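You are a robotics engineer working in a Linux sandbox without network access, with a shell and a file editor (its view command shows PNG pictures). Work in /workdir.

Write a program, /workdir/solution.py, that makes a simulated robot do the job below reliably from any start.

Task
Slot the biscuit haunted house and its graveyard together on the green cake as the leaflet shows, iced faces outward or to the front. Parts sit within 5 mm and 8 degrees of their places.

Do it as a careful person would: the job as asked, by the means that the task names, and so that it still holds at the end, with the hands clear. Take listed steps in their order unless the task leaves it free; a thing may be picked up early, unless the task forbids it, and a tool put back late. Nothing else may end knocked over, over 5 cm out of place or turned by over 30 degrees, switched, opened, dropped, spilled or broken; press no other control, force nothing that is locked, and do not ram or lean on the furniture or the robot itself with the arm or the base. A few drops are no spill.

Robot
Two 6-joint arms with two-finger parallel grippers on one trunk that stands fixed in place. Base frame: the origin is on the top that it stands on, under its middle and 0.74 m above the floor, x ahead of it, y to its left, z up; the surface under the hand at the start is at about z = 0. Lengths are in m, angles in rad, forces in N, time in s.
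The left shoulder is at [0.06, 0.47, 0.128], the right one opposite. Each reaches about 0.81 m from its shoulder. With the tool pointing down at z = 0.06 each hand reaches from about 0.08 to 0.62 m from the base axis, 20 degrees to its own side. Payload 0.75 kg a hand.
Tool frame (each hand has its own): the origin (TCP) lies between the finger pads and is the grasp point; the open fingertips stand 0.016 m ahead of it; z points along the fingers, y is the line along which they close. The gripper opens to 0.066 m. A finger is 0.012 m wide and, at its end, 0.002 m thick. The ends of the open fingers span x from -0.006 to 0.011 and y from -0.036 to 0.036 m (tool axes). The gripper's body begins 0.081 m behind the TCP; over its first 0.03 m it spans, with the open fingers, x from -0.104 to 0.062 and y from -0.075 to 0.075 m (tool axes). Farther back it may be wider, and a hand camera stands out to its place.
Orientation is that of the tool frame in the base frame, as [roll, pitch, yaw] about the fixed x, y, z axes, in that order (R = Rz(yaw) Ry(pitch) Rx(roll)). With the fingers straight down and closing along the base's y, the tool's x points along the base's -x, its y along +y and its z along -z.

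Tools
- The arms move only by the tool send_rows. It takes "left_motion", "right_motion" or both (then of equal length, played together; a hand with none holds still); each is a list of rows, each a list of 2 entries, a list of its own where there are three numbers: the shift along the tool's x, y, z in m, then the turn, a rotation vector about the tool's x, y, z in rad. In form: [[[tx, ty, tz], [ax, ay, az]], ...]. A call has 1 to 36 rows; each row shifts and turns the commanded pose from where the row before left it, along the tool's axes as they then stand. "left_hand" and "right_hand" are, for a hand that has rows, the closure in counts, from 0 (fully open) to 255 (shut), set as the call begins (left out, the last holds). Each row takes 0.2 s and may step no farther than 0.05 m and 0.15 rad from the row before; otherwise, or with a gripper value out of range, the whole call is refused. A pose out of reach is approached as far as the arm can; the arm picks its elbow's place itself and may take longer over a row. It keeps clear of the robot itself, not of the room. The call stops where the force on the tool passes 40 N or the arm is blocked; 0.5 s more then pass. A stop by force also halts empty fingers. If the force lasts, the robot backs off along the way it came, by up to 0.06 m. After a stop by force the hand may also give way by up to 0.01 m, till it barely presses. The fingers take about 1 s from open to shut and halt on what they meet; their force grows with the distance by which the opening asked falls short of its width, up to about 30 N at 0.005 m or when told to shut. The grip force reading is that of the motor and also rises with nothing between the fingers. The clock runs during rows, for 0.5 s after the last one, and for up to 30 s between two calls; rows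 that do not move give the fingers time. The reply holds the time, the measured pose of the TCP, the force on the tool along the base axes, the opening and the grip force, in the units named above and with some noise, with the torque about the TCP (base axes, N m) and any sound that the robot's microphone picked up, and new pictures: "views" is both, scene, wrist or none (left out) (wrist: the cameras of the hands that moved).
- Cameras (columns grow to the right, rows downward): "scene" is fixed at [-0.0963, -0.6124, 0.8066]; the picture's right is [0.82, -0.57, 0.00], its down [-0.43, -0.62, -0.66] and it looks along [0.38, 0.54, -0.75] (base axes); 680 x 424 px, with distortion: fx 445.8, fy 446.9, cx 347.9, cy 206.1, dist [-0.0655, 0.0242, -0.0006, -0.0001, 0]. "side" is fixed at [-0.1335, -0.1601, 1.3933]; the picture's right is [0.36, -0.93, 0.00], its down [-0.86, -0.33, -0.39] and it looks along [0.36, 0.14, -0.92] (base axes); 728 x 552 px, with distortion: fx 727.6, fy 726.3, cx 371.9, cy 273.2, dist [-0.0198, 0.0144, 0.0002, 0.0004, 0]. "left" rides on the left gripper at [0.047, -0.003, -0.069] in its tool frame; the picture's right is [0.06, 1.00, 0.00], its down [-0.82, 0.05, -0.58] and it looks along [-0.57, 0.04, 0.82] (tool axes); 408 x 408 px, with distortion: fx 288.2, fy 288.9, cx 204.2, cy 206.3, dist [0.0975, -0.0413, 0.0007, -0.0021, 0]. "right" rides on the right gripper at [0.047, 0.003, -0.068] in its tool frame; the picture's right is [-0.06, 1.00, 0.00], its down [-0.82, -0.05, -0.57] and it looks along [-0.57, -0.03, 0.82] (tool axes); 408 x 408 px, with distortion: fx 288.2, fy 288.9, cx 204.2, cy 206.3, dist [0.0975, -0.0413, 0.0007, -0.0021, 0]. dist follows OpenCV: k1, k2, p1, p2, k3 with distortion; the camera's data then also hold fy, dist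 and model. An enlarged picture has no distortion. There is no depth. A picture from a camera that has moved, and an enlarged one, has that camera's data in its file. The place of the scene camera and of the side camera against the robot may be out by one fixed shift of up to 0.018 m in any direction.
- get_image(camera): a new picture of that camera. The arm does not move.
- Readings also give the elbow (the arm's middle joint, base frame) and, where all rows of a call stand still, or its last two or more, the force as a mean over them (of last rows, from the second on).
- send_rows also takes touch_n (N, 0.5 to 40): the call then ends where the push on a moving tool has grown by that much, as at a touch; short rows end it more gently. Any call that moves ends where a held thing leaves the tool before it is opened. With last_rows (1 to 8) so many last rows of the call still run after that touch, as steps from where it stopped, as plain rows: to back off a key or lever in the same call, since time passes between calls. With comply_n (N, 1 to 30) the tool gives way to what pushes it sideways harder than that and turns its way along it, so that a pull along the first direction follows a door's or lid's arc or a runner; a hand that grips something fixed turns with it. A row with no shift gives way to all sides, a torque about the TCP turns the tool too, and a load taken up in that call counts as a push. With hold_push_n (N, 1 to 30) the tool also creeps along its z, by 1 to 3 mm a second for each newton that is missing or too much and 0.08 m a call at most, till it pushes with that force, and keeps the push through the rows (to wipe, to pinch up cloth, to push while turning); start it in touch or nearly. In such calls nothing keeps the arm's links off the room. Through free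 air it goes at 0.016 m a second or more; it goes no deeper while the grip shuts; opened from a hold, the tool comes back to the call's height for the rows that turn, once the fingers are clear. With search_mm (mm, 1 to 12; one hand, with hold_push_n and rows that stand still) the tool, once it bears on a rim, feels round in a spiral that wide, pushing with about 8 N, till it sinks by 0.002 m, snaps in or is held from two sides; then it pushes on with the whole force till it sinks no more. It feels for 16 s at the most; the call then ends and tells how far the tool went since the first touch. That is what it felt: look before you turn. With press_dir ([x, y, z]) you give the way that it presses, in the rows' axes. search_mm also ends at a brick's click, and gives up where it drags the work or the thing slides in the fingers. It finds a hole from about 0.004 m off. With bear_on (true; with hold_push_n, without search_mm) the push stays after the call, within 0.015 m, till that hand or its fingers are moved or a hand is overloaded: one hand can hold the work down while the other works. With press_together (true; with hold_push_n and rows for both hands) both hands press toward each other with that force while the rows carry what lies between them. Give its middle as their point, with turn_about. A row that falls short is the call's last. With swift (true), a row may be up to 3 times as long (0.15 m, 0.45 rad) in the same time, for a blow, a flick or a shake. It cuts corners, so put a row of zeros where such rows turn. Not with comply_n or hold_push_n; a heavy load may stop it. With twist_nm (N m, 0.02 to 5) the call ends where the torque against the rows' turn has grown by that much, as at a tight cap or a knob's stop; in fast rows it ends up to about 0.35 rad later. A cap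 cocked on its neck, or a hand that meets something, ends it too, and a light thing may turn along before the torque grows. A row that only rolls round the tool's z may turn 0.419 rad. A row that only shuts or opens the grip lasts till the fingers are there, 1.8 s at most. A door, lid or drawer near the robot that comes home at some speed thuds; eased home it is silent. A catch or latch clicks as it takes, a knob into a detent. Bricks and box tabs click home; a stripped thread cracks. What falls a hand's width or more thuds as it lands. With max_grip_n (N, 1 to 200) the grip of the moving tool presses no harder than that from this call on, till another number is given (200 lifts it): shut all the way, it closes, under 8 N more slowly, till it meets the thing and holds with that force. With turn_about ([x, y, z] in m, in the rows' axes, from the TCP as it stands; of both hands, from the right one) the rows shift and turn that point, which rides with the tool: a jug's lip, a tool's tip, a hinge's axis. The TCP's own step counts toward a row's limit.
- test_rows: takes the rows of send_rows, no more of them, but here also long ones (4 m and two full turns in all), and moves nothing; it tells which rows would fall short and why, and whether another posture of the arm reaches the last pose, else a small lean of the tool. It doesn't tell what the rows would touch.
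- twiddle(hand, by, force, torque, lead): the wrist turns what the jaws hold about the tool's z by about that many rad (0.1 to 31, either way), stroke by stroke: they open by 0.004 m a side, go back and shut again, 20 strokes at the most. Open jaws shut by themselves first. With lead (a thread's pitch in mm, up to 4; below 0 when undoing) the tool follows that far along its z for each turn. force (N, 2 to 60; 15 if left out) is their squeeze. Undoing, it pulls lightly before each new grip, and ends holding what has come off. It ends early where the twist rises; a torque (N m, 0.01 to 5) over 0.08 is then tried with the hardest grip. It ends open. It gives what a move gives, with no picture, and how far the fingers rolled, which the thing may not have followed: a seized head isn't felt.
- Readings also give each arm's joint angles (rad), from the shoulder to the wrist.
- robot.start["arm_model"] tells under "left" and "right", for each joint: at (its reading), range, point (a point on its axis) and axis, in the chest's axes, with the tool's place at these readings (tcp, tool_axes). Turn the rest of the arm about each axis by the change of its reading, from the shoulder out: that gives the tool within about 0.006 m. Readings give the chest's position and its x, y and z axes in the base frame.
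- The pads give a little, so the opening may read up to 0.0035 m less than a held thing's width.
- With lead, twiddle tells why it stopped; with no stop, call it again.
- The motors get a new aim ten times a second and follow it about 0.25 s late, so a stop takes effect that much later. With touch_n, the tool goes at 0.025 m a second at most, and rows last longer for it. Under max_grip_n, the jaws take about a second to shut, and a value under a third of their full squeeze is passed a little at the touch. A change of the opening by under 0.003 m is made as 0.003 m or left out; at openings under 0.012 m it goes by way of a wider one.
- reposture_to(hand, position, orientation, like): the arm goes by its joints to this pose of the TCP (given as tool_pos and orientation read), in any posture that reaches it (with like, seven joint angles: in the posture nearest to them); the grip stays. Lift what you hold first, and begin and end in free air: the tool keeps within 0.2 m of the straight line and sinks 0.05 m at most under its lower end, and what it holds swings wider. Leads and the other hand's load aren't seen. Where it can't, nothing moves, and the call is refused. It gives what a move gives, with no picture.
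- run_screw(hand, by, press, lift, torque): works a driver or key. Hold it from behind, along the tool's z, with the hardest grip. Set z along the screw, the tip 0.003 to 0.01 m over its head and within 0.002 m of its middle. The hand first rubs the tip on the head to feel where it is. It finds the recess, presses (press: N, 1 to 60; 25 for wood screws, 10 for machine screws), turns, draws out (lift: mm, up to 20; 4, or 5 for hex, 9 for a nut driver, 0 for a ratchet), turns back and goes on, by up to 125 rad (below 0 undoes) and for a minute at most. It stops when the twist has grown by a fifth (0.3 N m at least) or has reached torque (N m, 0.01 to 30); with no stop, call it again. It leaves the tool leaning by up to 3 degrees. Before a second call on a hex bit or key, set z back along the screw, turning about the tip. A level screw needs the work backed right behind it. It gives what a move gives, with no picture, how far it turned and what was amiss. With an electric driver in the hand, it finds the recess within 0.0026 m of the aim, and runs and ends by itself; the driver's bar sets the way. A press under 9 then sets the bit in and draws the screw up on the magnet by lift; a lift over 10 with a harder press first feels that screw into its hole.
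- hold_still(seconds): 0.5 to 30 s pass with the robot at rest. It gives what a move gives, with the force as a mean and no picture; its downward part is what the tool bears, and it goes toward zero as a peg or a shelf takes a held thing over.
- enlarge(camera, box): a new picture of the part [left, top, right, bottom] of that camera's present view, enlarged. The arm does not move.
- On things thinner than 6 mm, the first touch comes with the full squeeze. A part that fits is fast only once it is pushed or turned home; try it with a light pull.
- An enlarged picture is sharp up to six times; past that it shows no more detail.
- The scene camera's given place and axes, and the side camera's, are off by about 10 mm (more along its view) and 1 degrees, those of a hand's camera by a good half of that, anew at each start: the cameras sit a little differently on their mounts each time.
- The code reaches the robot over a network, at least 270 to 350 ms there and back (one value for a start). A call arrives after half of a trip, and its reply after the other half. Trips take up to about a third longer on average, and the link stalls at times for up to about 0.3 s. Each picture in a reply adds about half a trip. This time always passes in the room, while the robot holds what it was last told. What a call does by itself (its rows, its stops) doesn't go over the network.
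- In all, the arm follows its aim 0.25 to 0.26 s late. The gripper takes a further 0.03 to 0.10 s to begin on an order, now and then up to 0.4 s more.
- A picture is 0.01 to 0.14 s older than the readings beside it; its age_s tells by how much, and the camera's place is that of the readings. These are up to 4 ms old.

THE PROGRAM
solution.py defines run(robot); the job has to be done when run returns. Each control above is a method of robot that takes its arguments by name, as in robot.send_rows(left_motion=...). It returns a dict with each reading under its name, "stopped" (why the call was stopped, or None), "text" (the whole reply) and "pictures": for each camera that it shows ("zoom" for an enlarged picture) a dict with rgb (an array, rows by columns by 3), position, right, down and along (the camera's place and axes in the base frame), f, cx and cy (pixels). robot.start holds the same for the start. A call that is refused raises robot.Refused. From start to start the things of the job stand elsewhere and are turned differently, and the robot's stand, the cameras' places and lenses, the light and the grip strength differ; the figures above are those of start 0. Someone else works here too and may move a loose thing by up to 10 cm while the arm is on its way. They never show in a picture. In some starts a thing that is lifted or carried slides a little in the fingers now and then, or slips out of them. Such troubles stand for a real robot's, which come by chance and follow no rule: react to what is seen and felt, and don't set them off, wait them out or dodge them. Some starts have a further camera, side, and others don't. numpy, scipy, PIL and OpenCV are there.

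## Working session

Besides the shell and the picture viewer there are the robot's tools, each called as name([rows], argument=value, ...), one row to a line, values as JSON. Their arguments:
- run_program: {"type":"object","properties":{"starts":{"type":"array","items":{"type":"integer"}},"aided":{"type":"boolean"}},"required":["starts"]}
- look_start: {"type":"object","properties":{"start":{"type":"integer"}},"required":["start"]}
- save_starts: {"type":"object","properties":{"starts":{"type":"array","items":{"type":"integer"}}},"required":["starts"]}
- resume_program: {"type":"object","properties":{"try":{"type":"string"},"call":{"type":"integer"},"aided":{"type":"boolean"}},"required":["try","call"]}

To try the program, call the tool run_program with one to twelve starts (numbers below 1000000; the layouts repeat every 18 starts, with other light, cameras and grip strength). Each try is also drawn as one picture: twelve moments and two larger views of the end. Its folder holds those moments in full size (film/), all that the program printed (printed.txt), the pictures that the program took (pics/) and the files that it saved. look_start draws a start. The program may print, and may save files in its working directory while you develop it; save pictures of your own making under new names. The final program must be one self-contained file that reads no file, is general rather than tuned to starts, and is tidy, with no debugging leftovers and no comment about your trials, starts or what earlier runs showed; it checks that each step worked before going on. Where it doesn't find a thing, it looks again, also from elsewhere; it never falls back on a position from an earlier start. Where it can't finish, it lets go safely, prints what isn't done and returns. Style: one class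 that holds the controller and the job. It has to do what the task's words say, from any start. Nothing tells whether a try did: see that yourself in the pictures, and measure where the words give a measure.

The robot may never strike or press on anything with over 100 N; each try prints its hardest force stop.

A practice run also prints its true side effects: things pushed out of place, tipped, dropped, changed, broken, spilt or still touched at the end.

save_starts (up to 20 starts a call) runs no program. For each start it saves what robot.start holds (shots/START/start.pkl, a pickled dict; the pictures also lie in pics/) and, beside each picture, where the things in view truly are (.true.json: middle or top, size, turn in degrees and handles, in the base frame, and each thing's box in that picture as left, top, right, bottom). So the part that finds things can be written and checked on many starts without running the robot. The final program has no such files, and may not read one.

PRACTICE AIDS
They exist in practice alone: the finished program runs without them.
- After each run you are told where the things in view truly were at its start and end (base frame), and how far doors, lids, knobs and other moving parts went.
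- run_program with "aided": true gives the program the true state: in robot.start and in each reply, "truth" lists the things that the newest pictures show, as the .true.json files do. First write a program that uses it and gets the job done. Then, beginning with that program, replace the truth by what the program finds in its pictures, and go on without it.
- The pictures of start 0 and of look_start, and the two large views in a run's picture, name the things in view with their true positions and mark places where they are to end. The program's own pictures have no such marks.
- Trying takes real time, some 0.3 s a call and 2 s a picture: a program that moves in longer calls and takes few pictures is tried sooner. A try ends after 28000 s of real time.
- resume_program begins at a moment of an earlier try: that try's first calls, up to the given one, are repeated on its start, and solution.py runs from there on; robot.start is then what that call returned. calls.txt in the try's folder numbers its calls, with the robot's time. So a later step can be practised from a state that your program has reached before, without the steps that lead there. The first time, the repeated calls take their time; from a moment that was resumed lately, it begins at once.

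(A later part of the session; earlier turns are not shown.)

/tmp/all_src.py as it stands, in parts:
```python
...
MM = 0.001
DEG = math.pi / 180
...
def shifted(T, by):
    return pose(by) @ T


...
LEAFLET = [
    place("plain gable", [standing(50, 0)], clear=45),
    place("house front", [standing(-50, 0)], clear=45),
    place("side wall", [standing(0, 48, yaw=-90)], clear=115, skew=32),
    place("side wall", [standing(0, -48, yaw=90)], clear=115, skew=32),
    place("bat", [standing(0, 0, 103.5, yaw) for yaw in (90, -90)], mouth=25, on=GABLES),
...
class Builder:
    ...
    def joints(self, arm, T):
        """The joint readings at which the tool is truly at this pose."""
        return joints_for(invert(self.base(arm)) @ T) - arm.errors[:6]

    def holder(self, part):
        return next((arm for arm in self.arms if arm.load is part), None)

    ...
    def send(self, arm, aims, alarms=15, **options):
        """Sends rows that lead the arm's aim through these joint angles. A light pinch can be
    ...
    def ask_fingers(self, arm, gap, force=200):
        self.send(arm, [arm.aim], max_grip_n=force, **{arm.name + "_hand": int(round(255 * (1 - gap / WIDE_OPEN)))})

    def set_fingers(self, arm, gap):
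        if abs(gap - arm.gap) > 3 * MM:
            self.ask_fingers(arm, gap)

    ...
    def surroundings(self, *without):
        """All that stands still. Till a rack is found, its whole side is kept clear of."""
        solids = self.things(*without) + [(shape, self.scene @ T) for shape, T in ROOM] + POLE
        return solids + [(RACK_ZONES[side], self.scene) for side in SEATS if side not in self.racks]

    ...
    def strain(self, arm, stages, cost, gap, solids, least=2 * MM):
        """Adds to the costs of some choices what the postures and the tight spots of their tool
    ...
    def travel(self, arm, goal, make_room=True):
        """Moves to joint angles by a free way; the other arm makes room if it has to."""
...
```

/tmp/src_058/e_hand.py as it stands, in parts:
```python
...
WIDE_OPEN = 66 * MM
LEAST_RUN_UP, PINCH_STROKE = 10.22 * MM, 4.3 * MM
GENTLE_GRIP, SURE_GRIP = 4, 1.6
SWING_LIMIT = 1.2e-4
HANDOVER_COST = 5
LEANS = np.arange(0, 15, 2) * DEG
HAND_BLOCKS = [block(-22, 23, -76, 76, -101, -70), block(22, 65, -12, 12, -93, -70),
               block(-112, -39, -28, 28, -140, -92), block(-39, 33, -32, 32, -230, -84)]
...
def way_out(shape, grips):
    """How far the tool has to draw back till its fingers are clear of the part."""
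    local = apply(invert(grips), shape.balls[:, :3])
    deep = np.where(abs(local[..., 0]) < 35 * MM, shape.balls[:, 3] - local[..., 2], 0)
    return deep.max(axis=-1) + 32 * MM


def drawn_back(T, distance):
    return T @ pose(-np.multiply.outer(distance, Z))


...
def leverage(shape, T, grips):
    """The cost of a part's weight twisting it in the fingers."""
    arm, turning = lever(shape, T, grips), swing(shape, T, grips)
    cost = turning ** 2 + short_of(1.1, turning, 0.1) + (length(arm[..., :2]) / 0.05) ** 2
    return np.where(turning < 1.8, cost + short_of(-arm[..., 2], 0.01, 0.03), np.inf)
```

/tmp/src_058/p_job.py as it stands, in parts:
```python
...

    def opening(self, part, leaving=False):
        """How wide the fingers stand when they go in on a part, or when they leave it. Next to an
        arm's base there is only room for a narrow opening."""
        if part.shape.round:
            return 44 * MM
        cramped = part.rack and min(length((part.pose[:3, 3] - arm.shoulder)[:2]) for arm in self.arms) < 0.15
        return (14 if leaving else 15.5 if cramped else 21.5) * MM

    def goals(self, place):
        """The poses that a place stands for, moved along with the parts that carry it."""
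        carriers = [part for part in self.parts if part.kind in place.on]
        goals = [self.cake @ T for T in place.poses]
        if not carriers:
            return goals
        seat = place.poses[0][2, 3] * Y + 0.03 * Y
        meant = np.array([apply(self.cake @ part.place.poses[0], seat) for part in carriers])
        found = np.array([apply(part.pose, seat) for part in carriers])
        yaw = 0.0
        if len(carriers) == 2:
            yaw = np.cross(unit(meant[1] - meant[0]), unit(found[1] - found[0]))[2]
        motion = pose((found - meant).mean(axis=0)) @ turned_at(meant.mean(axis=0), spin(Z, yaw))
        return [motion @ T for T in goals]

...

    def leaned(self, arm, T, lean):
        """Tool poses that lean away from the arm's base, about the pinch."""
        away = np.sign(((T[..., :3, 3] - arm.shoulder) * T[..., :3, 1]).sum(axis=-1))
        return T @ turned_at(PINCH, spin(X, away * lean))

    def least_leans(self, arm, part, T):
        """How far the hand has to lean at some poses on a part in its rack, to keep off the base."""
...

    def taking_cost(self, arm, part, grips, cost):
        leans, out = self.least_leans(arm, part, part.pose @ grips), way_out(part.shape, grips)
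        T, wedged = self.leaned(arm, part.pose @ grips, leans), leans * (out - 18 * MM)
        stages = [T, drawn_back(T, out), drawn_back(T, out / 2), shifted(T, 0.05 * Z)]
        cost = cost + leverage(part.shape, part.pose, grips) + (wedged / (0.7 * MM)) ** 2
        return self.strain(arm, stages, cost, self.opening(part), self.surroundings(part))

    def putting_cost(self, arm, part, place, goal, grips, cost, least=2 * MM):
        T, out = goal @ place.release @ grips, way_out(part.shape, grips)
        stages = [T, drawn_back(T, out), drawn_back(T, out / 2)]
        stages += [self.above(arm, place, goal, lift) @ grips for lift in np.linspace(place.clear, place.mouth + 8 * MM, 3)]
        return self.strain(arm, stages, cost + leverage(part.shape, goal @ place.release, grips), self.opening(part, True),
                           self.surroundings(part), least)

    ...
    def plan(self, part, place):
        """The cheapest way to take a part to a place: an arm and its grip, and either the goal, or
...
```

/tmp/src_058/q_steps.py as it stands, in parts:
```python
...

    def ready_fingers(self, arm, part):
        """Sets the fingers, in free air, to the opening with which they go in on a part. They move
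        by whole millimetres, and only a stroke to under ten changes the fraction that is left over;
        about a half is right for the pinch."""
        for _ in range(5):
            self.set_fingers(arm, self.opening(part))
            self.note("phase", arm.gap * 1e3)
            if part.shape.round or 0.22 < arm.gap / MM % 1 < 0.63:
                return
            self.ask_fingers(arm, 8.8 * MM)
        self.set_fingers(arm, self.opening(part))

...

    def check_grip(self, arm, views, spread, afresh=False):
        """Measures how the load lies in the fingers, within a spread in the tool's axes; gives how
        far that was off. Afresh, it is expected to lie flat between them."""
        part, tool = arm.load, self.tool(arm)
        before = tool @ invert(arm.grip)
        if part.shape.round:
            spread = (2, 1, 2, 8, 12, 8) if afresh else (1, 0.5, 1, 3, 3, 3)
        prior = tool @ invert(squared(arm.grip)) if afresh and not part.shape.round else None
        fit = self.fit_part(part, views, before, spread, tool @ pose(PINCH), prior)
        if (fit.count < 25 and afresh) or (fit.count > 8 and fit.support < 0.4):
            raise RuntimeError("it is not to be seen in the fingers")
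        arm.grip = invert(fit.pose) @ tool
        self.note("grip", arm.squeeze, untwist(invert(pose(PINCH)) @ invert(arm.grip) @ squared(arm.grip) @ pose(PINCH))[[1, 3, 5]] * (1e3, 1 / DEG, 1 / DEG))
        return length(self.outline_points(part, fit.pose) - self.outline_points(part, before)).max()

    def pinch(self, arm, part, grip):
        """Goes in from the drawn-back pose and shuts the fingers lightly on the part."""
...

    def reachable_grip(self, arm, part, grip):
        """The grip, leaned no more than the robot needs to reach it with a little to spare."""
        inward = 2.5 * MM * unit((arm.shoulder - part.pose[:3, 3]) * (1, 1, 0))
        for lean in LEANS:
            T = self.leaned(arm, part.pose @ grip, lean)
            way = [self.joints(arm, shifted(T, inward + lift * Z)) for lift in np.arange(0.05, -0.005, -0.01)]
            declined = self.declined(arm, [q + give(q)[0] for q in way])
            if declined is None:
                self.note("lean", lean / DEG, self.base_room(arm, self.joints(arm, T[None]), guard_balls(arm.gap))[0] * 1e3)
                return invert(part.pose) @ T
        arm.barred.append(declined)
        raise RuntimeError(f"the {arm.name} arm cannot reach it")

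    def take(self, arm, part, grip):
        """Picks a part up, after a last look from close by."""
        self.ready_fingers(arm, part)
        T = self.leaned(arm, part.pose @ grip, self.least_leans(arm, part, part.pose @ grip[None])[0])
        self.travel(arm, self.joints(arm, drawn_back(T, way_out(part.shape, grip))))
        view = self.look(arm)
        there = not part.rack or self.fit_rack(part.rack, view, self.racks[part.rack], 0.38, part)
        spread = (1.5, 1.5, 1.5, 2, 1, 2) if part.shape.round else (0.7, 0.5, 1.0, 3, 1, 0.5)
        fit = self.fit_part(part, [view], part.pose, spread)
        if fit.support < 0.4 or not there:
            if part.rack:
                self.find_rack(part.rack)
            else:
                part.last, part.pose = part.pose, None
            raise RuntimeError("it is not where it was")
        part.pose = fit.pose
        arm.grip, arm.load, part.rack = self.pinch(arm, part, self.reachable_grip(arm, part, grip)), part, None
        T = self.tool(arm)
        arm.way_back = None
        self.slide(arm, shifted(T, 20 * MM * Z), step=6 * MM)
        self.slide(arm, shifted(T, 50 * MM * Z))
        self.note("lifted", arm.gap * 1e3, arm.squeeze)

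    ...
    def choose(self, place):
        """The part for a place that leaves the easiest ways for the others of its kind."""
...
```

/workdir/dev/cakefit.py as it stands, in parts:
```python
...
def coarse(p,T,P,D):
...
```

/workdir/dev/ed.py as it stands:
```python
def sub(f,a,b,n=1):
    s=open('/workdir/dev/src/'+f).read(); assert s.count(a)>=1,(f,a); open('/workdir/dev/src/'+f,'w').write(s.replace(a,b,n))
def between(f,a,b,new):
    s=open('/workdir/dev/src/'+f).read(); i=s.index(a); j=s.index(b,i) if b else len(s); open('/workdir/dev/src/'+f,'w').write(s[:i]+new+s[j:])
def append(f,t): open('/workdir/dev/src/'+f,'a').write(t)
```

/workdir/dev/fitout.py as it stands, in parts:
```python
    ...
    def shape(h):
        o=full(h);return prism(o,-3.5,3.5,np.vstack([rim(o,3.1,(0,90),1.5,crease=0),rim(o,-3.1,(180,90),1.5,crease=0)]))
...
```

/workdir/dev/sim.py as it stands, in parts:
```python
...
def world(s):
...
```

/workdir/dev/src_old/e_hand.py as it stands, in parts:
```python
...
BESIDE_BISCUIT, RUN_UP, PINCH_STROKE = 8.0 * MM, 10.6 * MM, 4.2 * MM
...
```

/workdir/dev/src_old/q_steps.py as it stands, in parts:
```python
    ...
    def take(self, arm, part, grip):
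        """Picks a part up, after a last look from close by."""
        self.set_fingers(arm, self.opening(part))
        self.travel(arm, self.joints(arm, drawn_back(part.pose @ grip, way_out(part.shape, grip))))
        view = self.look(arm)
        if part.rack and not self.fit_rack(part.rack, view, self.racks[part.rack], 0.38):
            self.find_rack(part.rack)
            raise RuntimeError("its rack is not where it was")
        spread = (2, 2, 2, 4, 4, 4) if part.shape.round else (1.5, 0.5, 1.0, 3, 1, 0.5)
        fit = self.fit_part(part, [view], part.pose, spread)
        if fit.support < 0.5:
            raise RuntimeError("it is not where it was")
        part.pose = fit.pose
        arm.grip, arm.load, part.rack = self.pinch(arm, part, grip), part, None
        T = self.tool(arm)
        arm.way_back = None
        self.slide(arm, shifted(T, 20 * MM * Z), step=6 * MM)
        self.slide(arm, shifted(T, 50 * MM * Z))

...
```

View /tmp/a.png

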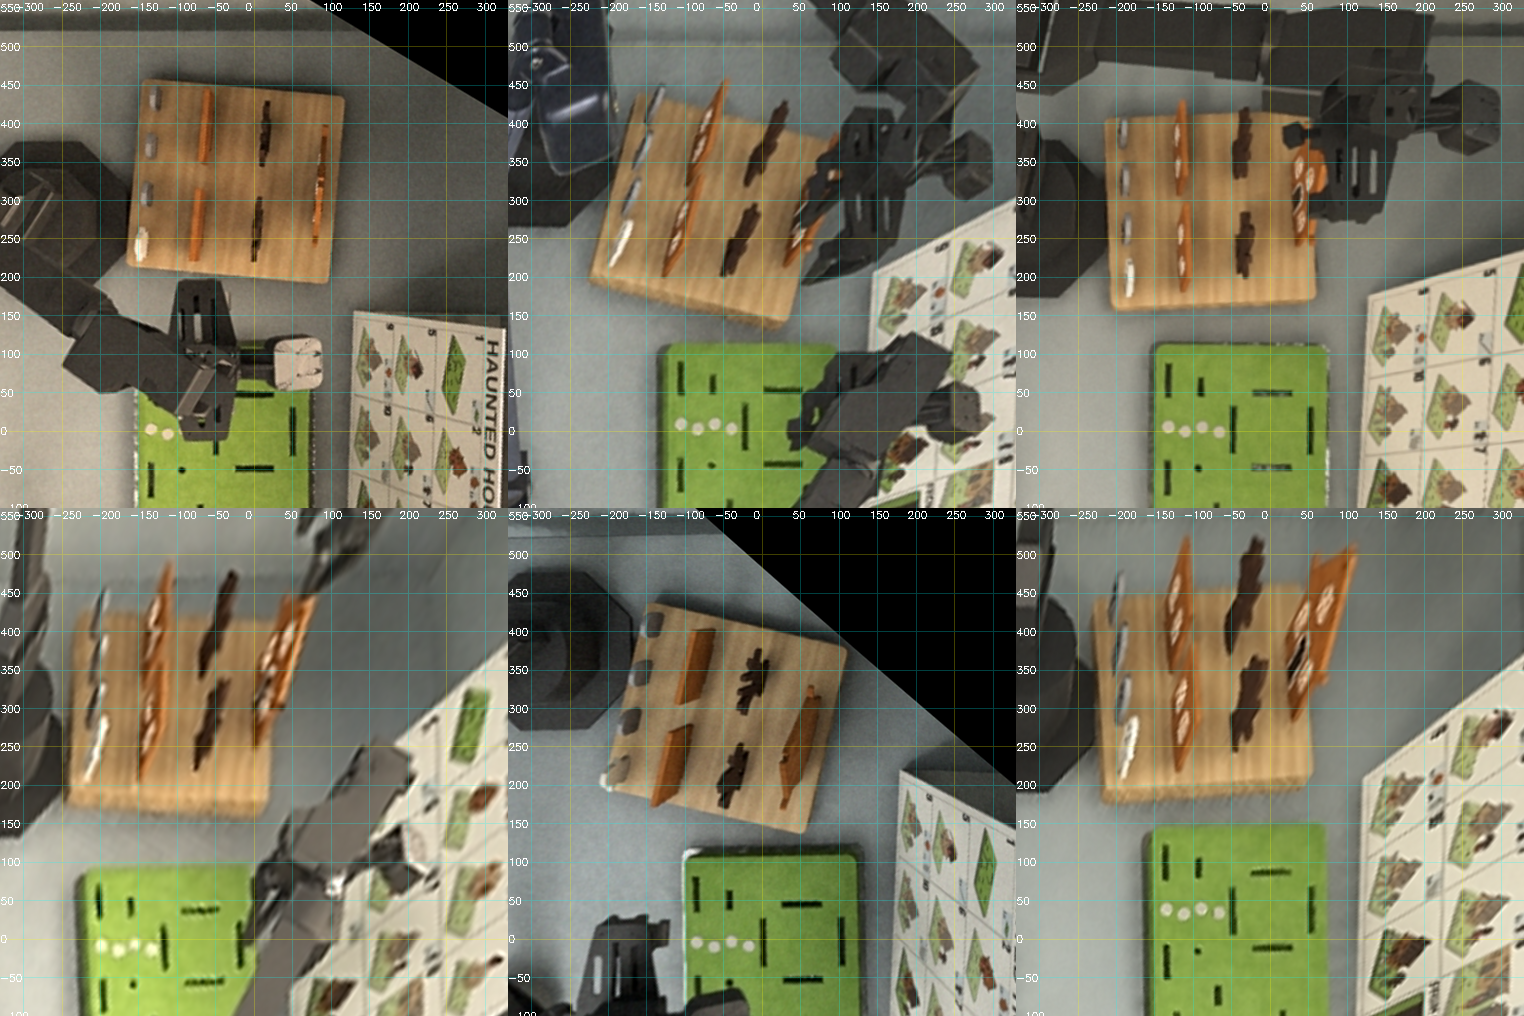

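```bash
cd /workdir/dev; cat > /tmp/e4.py <<'E'
from ed import *
between('p_job.py','    def opening(','    def goals(','''    def opening(self, part, leaving=False):
        """How wide the fingers stand when they go in on a part, or when they leave it."""
        return (44 if part.shape.round else 14 if leaving else 21.5) * MM

''')
between('p_job.py','    def leaned(','    def putting_cost(','''    def taking_cost(self, arm, part, grips, cost):
        T, out = part.pose @ grips, way_out(part.shape, grips)
        stages = [T, drawn_back(T, out), drawn_back(T, out / 2), shifted(T, 0.05 * Z)]
        return self.strain(arm, stages, cost + leverage(part.shape, part.pose, grips), self.opening(part),
                           self.surroundings(part))

''')
sub('e_hand.py','LEANS = np.arange(0, 15, 2) * DEG\n','')
between('q_steps.py','    def reachable_grip(','    def take(','')
sub('q_steps.py','''        T = self.leaned(arm, part.pose @ grip, self.least_leans(arm, part, part.pose @ grip[None])[0])
        self.travel(arm, self.joints(arm, drawn_back(T, way_out(part.shape, grip))))
''','''        self.travel(arm, self.joints(arm, drawn_back(part.pose @ grip, way_out(part.shape, grip))))
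''')
sub('q_steps.py','self.pinch(arm, part, self.reachable_grip(arm, part, grip))','self.pinch(arm, part, grip)')
between('q_steps.py','    def ready_fingers(','    def check_grip(','''    def ready_fingers(self, arm, part, run_up=RUN_UP):
        """Opens the fingers for a part. They move by whole millimetres, and only a stroke to under
        ten changes the fraction that is left over; it has to be that of the run-up. It is read at
        several openings, since each reading is coarse."""
        for _ in range(0 if part.shape.round else 16):
            turns = 0
            for gap, within in ((14.5, 0.33), (18.5, 0.24), (21.5, 0.15)):
                self.ask_fingers(arm, gap * MM)
                turns += np.exp(2j * math.pi * (arm.gap - run_up) / MM)
                if abs(np.angle(turns)) > 2 * math.pi * within:
                    break
            else:
                self.note("phase", _, run_up * 1e3 + np.angle(turns) / 2 / math.pi)
                return
            self.ask_fingers(arm, 8.8 * MM, GENTLE_GRIP)
        self.set_fingers(arm, self.opening(part))

    def close_on(self, arm, part):
        """Pinches a biscuit lightly. Fingers that meet it at speed dent it, so they are first set to
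        a narrow run-up, from which one short, slow stroke ends just on it. A pinch that is too
        weak is made again from a narrower one."""
        enough = SURE_GRIP + 60 * part.shape.area
        for attempt in range(3):
            if attempt:
                self.ready_fingers(arm, part, RUN_UP - 0.1 * MM)
            self.ask_fingers(arm, RUN_UP + 0.15 * MM)
            start = arm.gap
            self.ask_fingers(arm, arm.gap - PINCH_STROKE, GENTLE_GRIP)
            self.send(arm, [arm.aim] * 2, max_grip_n=200)
            self.note("closed", part.kind, start * 1e3, arm.gap * 1e3, arm.squeeze)
            giver = self.holder(part)
            if arm.squeeze >= enough - 0.3 * attempt or (giver and giver.squeeze < min(arm.squeeze, 1)):
                return
        raise RuntimeError("the fingers did not close on it")

''')
sub('e_hand.py','LEAST_RUN_UP, PINCH_STROKE = 10.22 * MM, 4.3 * MM','RUN_UP, PINCH_STROKE = 10.47 * MM, 4.3 * MM')
sub('e_hand.py','GENTLE_GRIP, SURE_GRIP = 4, 1.6','GENTLE_GRIP, SURE_GRIP = 4, 1.4')
E
PYTHONPATH=. python /tmp/e4.py; cat > t40.py <<'E'
from sim import *
E=[[5,-8,7,-15,9,15],[20,4,-7,-37,52,-9],[-15,3,-5,36,26,-7],[-28,0,0,72,6,-33],[21,-3,-6,-84,-16,47],[0,10,10,0,-70,0],[0,-10,-10,0,70,0]]
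for s in map(int,sys.argv[1:]):
  for shift in (0,15,30):
    out=[]
    for e in (E[1],E[3],E[5],E[6]):
        b=world(s);b.left.errors[:6]=np.array(e)*1e-3
        b.racks['left']=shifted(b.racks['left'],shift*MM*X)
        for p in b.parts:
            if p.rack=='left': p.pose=b.racks['left']@p.seat
        row=[]
        for place in LEAFLET:
            if place.kind in('gravestone','ghost'):
                part=b.choose(place);pl=b.plan(part,place);row.append('X' if not np.isfinite(pl.cost) else f"{pl.cost:.0f}"+('H' if pl.meeting is not None else ''))
            else: part=[p for p in b.parts if p.kind==place.kind and not p.place][0]
            part.pose=b.cake@place.poses[0];part.place=place;part.rack=None
        out.append(' '.join(row))
    print(s,shift,' | '.join(out),flush=True)
E
(timeout 560 python t40.py 2 15 7 12 16 > /tmp/p1.txt 2>&1 & timeout 560 python t40.py 3 6 10 14 0 > /tmp/p2.txt 2>&1; wait); cat /tmp/p1.txt /tmp/p2.txt
```

```text
2 0 0 0 2 14H | 0 0 0 8 | 0 0 5 20H | 0 0 1 15H
2 15 0 0 0 8 | 0 0 0 7 | 0 0 0 7 | 0 0 0 7
2 30 0 0 0 7 | 0 0 0 7 | 0 0 0 7 | 0 0 0 7
15 0 0 5 7 15H | 0 4 4 8 | 1 X 20H 13 | 0 7 X 14H
15 15 0 0 0 11 | 0 0 0 6 | 0 2 2 7 | 0 0 0 8
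15 30 0 0 0 6 | 0 0 0 6 | 0 0 0 3 | 0 0 0 6
7 0 2 0 0 5 | 1 0 1 4 | 10 0 0 3 | 1 0 0 3
7 15 1 0 0 3 | 1 0 0 3 | 2 0 0 3 | 1 0 0 3
7 30 1 0 0 3 | 1 0 0 3 | 2 0 0 3 | 1 0 0 3
12 0 0 0 1 7 | 1 0 0 5 | 0 6 4 6 | 0 1 0 7
3 0 4 7 7 14H | 4 1 3 7 | 10 9 X 9 | 4 6 2 14H
3 15 4 0 0 7 | 4 1 0 6 | 5 2 1 7 | 4 0 0 7
3 30 4 1 0 7 | 4 1 0 6 | 4 1 0 6 | 4 1 0 7
6 0 0 0 0 6 | 0 0 0 3 | 0 2 0 3 | 0 0 0 6
6 15 0 0 0 5 | 0 0 0 3 | 0 0 0 3 | 0 0 0 4
6 30 0 0 0 3 | 0 0 0 3 | 0 0 0 3 | 0 0 0 3
10 0 2 0 1 4 | 3 0 1 4 | 8 0 0 3 | 2 0 1 4
10 15 2 0 0 3 | 2 0 0 3 | 2 0 0 3 | 2 0 0 3
10 30 2 0 0 4 | 2 0 0 4 | 2 0 1 4 | 1 0 1 4
14 0 0 0 0 9 | 0 0 0 6 | 0 1 1 7 | 0 0 0 8
```

```bash
cd /workdir/dev; ls src; wc -l src/*; cat src/q_steps.py
```

```text
0_head.py
a_math.py
b_shapes.py
c_vision.py
d_kit.py
e_hand.py
m_motion.py
n_look.py
p_job.py
q_steps.py
    18 src/0_head.py
   185 src/a_math.py
   127 src/b_shapes.py
   258 src/c_vision.py
   134 src/d_kit.py
   106 src/e_hand.py
   301 src/m_motion.py
   338 src/n_look.py
   111 src/p_job.py
   353 src/q_steps.py
  1931 total

    # ------------------------------------------------------------ handling a part

    def outline_points(self, part, T):
        return apply(T, part.shape.marks)

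    def close_on_round(self, arm, part):
        """Shuts the fingers gently on the pumpkin. If the other hand holds it off their middle,
        one finger meets it first; the other hand then has to give way."""
        self.ask_fingers(arm, 36 * MM)
        for force in (GENTLE_GRIP, 6, 6):
            self.ask_fingers(arm, 0, force)
            self.send(arm, [arm.aim] * 6)
            self.note("closed", part.kind, force, arm.gap * 1e3, arm.squeeze)
            if 20 * MM < arm.gap < 28.5 * MM:
                return self.ask_fingers(arm, 0, GENTLE_GRIP)
            if self.holder(part):
                self.ask_fingers(self.holder(part), 0, 1)
        raise RuntimeError("the fingers did not close on it")

    def ready_fingers(self, arm, part, run_up=RUN_UP):
        """Opens the fingers for a part. They move by whole millimetres, and only a stroke to under
        ten changes the fraction that is left over; it has to be that of the run-up. It is read at
        several openings, since each reading is coarse."""
        for _ in range(0 if part.shape.round else 16):
            turns = 0
            for gap, within in ((14.5, 0.33), (18.5, 0.24), (21.5, 0.15)):
                self.ask_fingers(arm, gap * MM)
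                turns += np.exp(2j * math.pi * (arm.gap - run_up) / MM)
                if abs(np.angle(turns)) > 2 * math.pi * within:
                    break
            else:
                self.note("phase", _, run_up * 1e3 + np.angle(turns) / 2 / math.pi)
                return
            self.ask_fingers(arm, 8.8 * MM, GENTLE_GRIP)
        self.set_fingers(arm, self.opening(part))

    def close_on(self, arm, part):
        """Pinches a biscuit lightly. Fingers that meet it at speed dent it, so they are first set to
        a narrow run-up, from which one short, slow stroke ends just on it. A pinch that is too
        weak is made again from a narrower one."""
        enough = SURE_GRIP + 60 * part.shape.area
        for attempt in range(3):
            if attempt:
                self.ready_fingers(arm, part, RUN_UP - 0.1 * MM)
            self.ask_fingers(arm, RUN_UP + 0.15 * MM)
            start = arm.gap
            self.ask_fingers(arm, arm.gap - PINCH_STROKE, GENTLE_GRIP)
            self.send(arm, [arm.aim] * 2, max_grip_n=200)
            self.note("closed", part.kind, start * 1e3, arm.gap * 1e3, arm.squeeze)
            giver = self.holder(part)
            if arm.squeeze >= enough - 0.3 * attempt or (giver and giver.squeeze < min(arm.squeeze, 1)):
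                return
        raise RuntimeError("the fingers did not close on it")

    def check_grip(self, arm, views, spread, afresh=False):
        """Measures how the load lies in the fingers, within a spread in the tool's axes; gives how
        far that was off. Afresh, it is expected to lie flat between them."""
        part, tool = arm.load, self.tool(arm)
        before = tool @ invert(arm.grip)
        if part.shape.round:
            spread = (2, 1, 2, 8, 12, 8) if afresh else (1, 0.5, 1, 3, 3, 3)
        prior = tool @ invert(squared(arm.grip)) if afresh and not part.shape.round else None
        fit = self.fit_part(part, views, before, spread, tool @ pose(PINCH), prior)
        if (fit.count < 25 and afresh) or (fit.count > 8 and fit.support < 0.4):
            raise RuntimeError("it is not to be seen in the fingers")
        arm.grip = invert(fit.pose) @ tool
        self.note("grip", arm.squeeze, untwist(invert(pose(PINCH)) @ invert(arm.grip) @ squared(arm.grip) @ pose(PINCH))[[1, 3, 5]] * (1e3, 1 / DEG, 1 / DEG))
        return length(self.outline_points(part, fit.pose) - self.outline_points(part, before)).max()

    def pinch(self, arm, part, grip):
        """Goes in from the drawn-back pose and shuts the fingers lightly on the part."""
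        at = self.where(part)
        goal, start = at @ grip, drawn_back(at @ grip, way_out(part.shape, grip))
        self.settle(arm, start, pose(PINCH), (3, 2, 4, 25, 25, 25), 3)
        arm.way_back = start
        if arm.gap < 18 * MM:
            near = drawn_back(start, -10 * MM)
            self.slide(arm, near)
            self.settle(arm, near, pose(PINCH), (2, 1, 1.5, 15, 20, 15), 5)
        self.slide(arm, goal)
        self.settle(arm, goal, pose(PINCH), (1.3, 0.6, 1.3, 15, 20, 15), 6)
        grip = invert(at) @ self.tool(arm)
        if part.shape.round:
            self.close_on_round(arm, part)
            return grip
        self.close_on(arm, part)
        return squared(grip)

    def let_go(self, arm):
        """Opens the fingers and draws them off the part."""
        part = arm.load
        part.pose, arm.way_back = self.where(part), drawn_back(self.tool(arm), way_out(part.shape, arm.grip))
        arm.load = None
        self.set_fingers(arm, self.opening(part, True))
        self.go_back(arm)

    def go_back(self, arm):
        goal, arm.way_back = arm.way_back, None
        self.slide(arm, goal)

    def take(self, arm, part, grip):
        """Picks a part up, after a last look from close by."""
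        self.ready_fingers(arm, part)
        self.travel(arm, self.joints(arm, drawn_back(part.pose @ grip, way_out(part.shape, grip))))
        view = self.look(arm)
        there = not part.rack or self.fit_rack(part.rack, view, self.racks[part.rack], 0.38, part)
        spread = (1.5, 1.5, 1.5, 2, 1, 2) if part.shape.round else (0.7, 0.5, 1.0, 3, 1, 0.5)
        fit = self.fit_part(part, [view], part.pose, spread)
        if fit.support < 0.4 or not there:
            if part.rack:
                self.find_rack(part.rack)
            else:
                part.last, part.pose = part.pose, None
            raise RuntimeError("it is not where it was")
        part.pose = fit.pose
        arm.grip, arm.load, part.rack = self.pinch(arm, part, grip), part, None
        T = self.tool(arm)
        arm.way_back = None
        self.slide(arm, shifted(T, 20 * MM * Z), step=6 * MM)
        self.slide(arm, shifted(T, 50 * MM * Z))
        self.note("lifted", arm.gap * 1e3, arm.squeeze)

    def hand_over(self, giver, meeting, grip):
        """Passes the load to the other hand, which takes it with this grip."""
        part, taker = giver.load, self.other(giver)
        self.travel(giver, self.joints(giver, meeting @ giver.grip))
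        points = self.outline_points(part, self.where(part))
        views = self.two_looks(taker, [points], self.loaded_body(giver), self.face(part, meeting), steep=(0, 60))
        self.check_grip(giver, views, (3, 1.5, 3, 3, 10, 1), afresh=True)
        goal, gap = self.where(part) @ grip, self.opening(part)
        if not np.isfinite(self.strain(taker, [goal[None]], [0], gap, self.body(giver, gap=gap), 0)[0]):
            raise RuntimeError("the hands would meet")
        self.ready_fingers(taker, part)
        self.travel(taker, self.joints(taker, drawn_back(goal, way_out(part.shape, grip))), make_room=False)
        taker.grip = self.pinch(taker, part, grip)
        taker.load, taker.way_back = part, None
        self.let_go(giver)

    def face(self, part, T):
        return None if part.shape.round else T[:3, 2]

    def post_watcher(self, arm, place, goal):
        """Measures the load and what will carry it, and leaves the free hand where it sees the load
        go into its place. Gives the points to watch."""
        part = arm.load
        mouth = self.above(arm, place, goal, place.mouth + 3 * MM)
        tools = [mouth @ arm.grip, goal @ place.release @ arm.grip]
        tools.append(drawn_back(tools[-1], way_out(part.shape, arm.grip)))
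        later = [(part.shape, mouth)] + [s for T in tools for s in self.body(arm, self.joints(arm, T), self.opening(part))]
        edges = apply(self.cake, CAKE.edges[:, :3])
        nearby = edges[np.argsort(length(edges - goal[:3, 3]))[:120:6]] + 2 * MM * Z
        points = [self.outline_points(part, mouth), nearby, self.outline_points(part, self.where(part))]
        views = self.two_looks(self.other(arm), points, self.body(arm), self.face(part, goal), later)
        if all([self.true_up(view).astray for view in views]):
            self.follow_cake(self.other(arm))
            raise RuntimeError("the cake is not where it was")
        for carrier in self.parts:
            if carrier.kind in place.on:
                meant = self.cake @ carrier.place.poses[0]
                carrier.pose = self.fit_part(carrier, views, carrier.pose, (0.3, 0.3, 0.3, 0.7, 0.3, 0.2), prior=meant).pose
        self.check_grip(arm, views, (3, 0.5, 3, 3, 10, 0.7), afresh=True)
        return np.vstack([points[0], nearby, self.outline_points(part, goal)])

    def put(self, arm, place, choice):
        """Lowers the load into its place, lets go, and checks that it sits there."""
        part, goal = arm.load, self.goals(place)[choice]

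        def at(lift):
            return self.above(arm, place, goal, lift) @ arm.grip

        def bring(lift, within, step=8 * MM):
            self.slide(arm, at(lift), step=step)
            self.settle(arm, at(lift), invert(arm.grip), within)

        def height():
            return (self.where(part) - goal @ place.release)[2, 3]

        def engaged():
            return height() + abs(self.where(part)[2, 0]) * part.shape.foot < place.mouth - 2.7 * MM

        def watch():
            return [self.true_up(self.look(self.other(arm), around))]

        def slipped():
            return self.check_grip(arm, watch(), (2, 0.25, 2, 0.5, 3, 0.3)) > 1.5 * MM

        self.travel(arm, self.joints(arm, at(place.clear)))
        around = self.post_watcher(arm, place, goal)
        goal = self.goals(place)[choice]
        if not np.isfinite(self.putting_cost(arm, part, place, goal, arm.grip[None], [0], -1.5 * MM)[0]):
            raise RuntimeError("it has shifted in the fingers")
        arm.way_back = at(place.clear)
        bring(place.clear, (2, 4, 2, 20, 20, 20))
        if place.skew:
            self.slide(arm, at(place.mouth + 8 * MM))
            slipped()
            bring(place.mouth + 8 * MM, (0.6, 1.5, 0.9, 15, 20, 8))
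        for _ in range(3):
            self.slide(arm, at(place.mouth + 4 * MM), step=6 * MM)
            if not slipped():
                break
        foot = invert(arm.grip)
        entry = self.joints(arm, at(place.mouth - 1.5 * MM))
        rise = np.eye(6)[1] / jacobian(entry + arm.errors[:6], foot[:3, 3])[2, 1]
        self.settle(arm, self.tool(arm, entry + 3.7 * MM * rise), foot, (0.4, 0.9, 0.4, 10, 8, 8))
        for depth in (5.5 * MM, 7 * MM):
            drop = place.mouth - depth - height()
            self.follow(arm, [arm.joints + t * drop * rise for t in eased(4)])
            blocked = slipped()
            self.note("found", untwist(invert(goal @ place.release) @ self.where(part)) * 1e3)
            if blocked or engaged():
                break
        if not engaged():
            raise RuntimeError("it does not go in")
        for _ in range(3 + int(place.mouth / 0.02)):
            if height() < 2.5 * MM and (part.shape.round or apart(self.where(part), goal @ place.release)[1] < 2 * DEG):
                break
            bring(max(height() - 0.022, 1 * MM), (1.0, 1.0, 1.0, 15, 15, 15), 5 * MM)
            slipped()
            self.note("found", untwist(invert(goal @ place.release) @ self.where(part)) * 1e3)
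        if not engaged():
            raise RuntimeError("it does not go in")
        self.let_go(arm)
        if not self.sits(part, goal, watch()):
            views = self.two_looks(self.other(arm), [self.outline_points(part, goal)], self.body(arm), self.face(part, goal))
            if not self.sits(part, goal, [self.true_up(view) for view in views]):
                if part.shape.round:
                    part.last, part.pose = part.pose, None
                raise RuntimeError("it does not sit right")
        part.place = place

    def sits(self, part, goal, views):
        """Measures a part that has been let go; whether it is at its goal."""
        fit = self.fit_part(part, views, goal, (1.5, 2, 0.5, 2, 1, 2))
        off, askew = apart(fit.pose, goal, part.shape.centre)
        self.note("PLACED", part.kind, fit.support, untwist(invert(goal) @ fit.pose) * np.repeat([1e3, 1 / DEG], 3))
        part.pose = fit.pose
        return fit.support > 0.45 and off < 3.5 * MM and askew < 5 * DEG

    def set_down(self, arm):
        """Lays a load that cannot be placed on a free spot of the table, as flat as the hand allows."""
        shape, count = arm.load.shape, 4000
        T = pose(self.random.uniform((0.1, -0.5, 0), (0.5, 0.5, 0), (count, 3)), Rotation.random(count, self.random).as_matrix())
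        balls = moved_balls(T, shape.balls)
        T[:, 2, 3] = 4 * MM - (balls[..., 2] - balls[..., 3]).min(axis=1)
        cost = np.where(room_of(moved_balls(T, shape.balls), self.things()) > 0.03, 100 * apply(T, shape.centre)[:, 2], np.inf)
        low = T @ arm.grip
        stages = [low, shifted(low, 0.05 * Z), drawn_back(low, way_out(shape, arm.grip))]
        cost = self.strain(arm, stages, cost, self.opening(arm.load), self.surroundings())
        if not np.isfinite(cost.min()):
            raise RuntimeError("there is no room to lay it down")
        self.travel(arm, self.joints(arm, stages[1][cost.argmin()]))
        self.slide(arm, low[cost.argmin()], step=6 * MM)
        part = arm.load
        self.let_go(arm)
        part.last, part.pose = part.pose, None

    # ------------------------------------------------------------ the job

    def recover(self):
        """After trouble: notes what has left the fingers, and backs out of tight spots."""
        for arm in self.arms:
            if arm.load and not self.holds(arm):
                arm.load.last, arm.load.pose, arm.load = self.where(arm.load), None, None
            if arm.way_back is not None:
                if not arm.load:
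                    self.set_fingers(arm, max(arm.gap, 22 * MM))
                self.go_back(arm)

    def carry(self, part, place):
        """Takes a part from wherever it is to a place."""
        if part.pose is None:
            self.find_pumpkin(part)
            if part.pose is None:
                raise RuntimeError("it is nowhere to be seen")
        for _ in range(4):
            plan = self.best_plan(part, place)
            self.note("plan", part.kind, plan.cost, *([plan.arm.name, "handover" if plan.meeting is not None else "", apply(plan.grip, PINCH) * 1e3, plan.grip[:3, 2]] if np.isfinite(plan.cost) else []))
            if not np.isfinite(plan.cost):
                break
            if not self.holder(part):
                self.take(plan.arm, part, plan.grip)
            if plan.meeting is None:
                return self.put(plan.arm, place, plan.goal)
            self.hand_over(plan.arm, plan.meeting, plan.second)
        raise RuntimeError("no grip takes it there")

    def fill(self, place):
        """Brings a part of the right kind to a place, trying again after trouble."""
        part = None
        for _ in range(10):
            try:
                self.recover()
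                if part is None or part.rack:
                    part = self.choose(place)
                if part.pose is None and not part.shape.round:
                    break
                return self.carry(part, place)
            except RuntimeError as trouble:
                self.note("TROUBLE", place.kind, trouble)
                self.tell(f"{place.kind}: {trouble}")
        self.free_hands()

    def choose(self, place):
        """The part for a place that leaves the easiest ways for the others of its kind."""
        spare = [part for part in self.parts if part.kind == place.kind and not part.place]
        spare = [part for part in spare if part.pose is not None] or spare[:1]
        if len(spare) == 1:
            return spare[0]
        places = [place] + [later for later in LEAFLET if later.kind == place.kind and later is not place][1 - len(spare):]
        costs = np.array([[self.plan(part, later).cost for part in spare] for later in places])
        self.note("choose", costs.round(1).tolist())
        costs = np.vstack([np.minimum(costs[0], 1000), np.minimum(costs[1:], 25)])
        return spare[linear_sum_assignment(costs + self.random.uniform(0, 1, costs.shape))[1][0]]

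    def prepare(self):
        """Calibrates the arms and finds the things of the job."""
        self.learn_arms()
        for side in SEATS:
            self.find_rack(side)
        pumpkin = self.parts[-1]
        pumpkin.last = self.racks["right"] @ pose(RACK.middle)
        self.find_pumpkin(pumpkin)
        for arm in self.arms:
            self.hone(arm)
        for side in SEATS:
            self.find_rack(side)

    def free_hands(self):
        """Lets go of everything safely and takes both arms away from the work."""
        for arm in self.arms * 3:
            try:
                self.recover()
                if arm.load:
                    self.set_down(arm)
                self.park(arm)
            except RuntimeError as trouble:
                self.tell(f"clearing the {arm.name} hand: {trouble}")

    def build(self):
        """Does the job in the leaflet's order and tells what is left undone."""
        try:
            self.prepare()
            for place in LEAFLET:
                self.note("=====", place.kind)
                if all(part.place for part in self.parts if part.kind in place.on):
                    self.fill(place)
        except RuntimeError as trouble:
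            print(f"cannot begin: {trouble}")
        self.free_hands()
        undone = [part.kind for part in self.parts if not part.place]
        print("Not in place: " + ", ".join(undone) if undone else "The house and its graveyard are built.")
```

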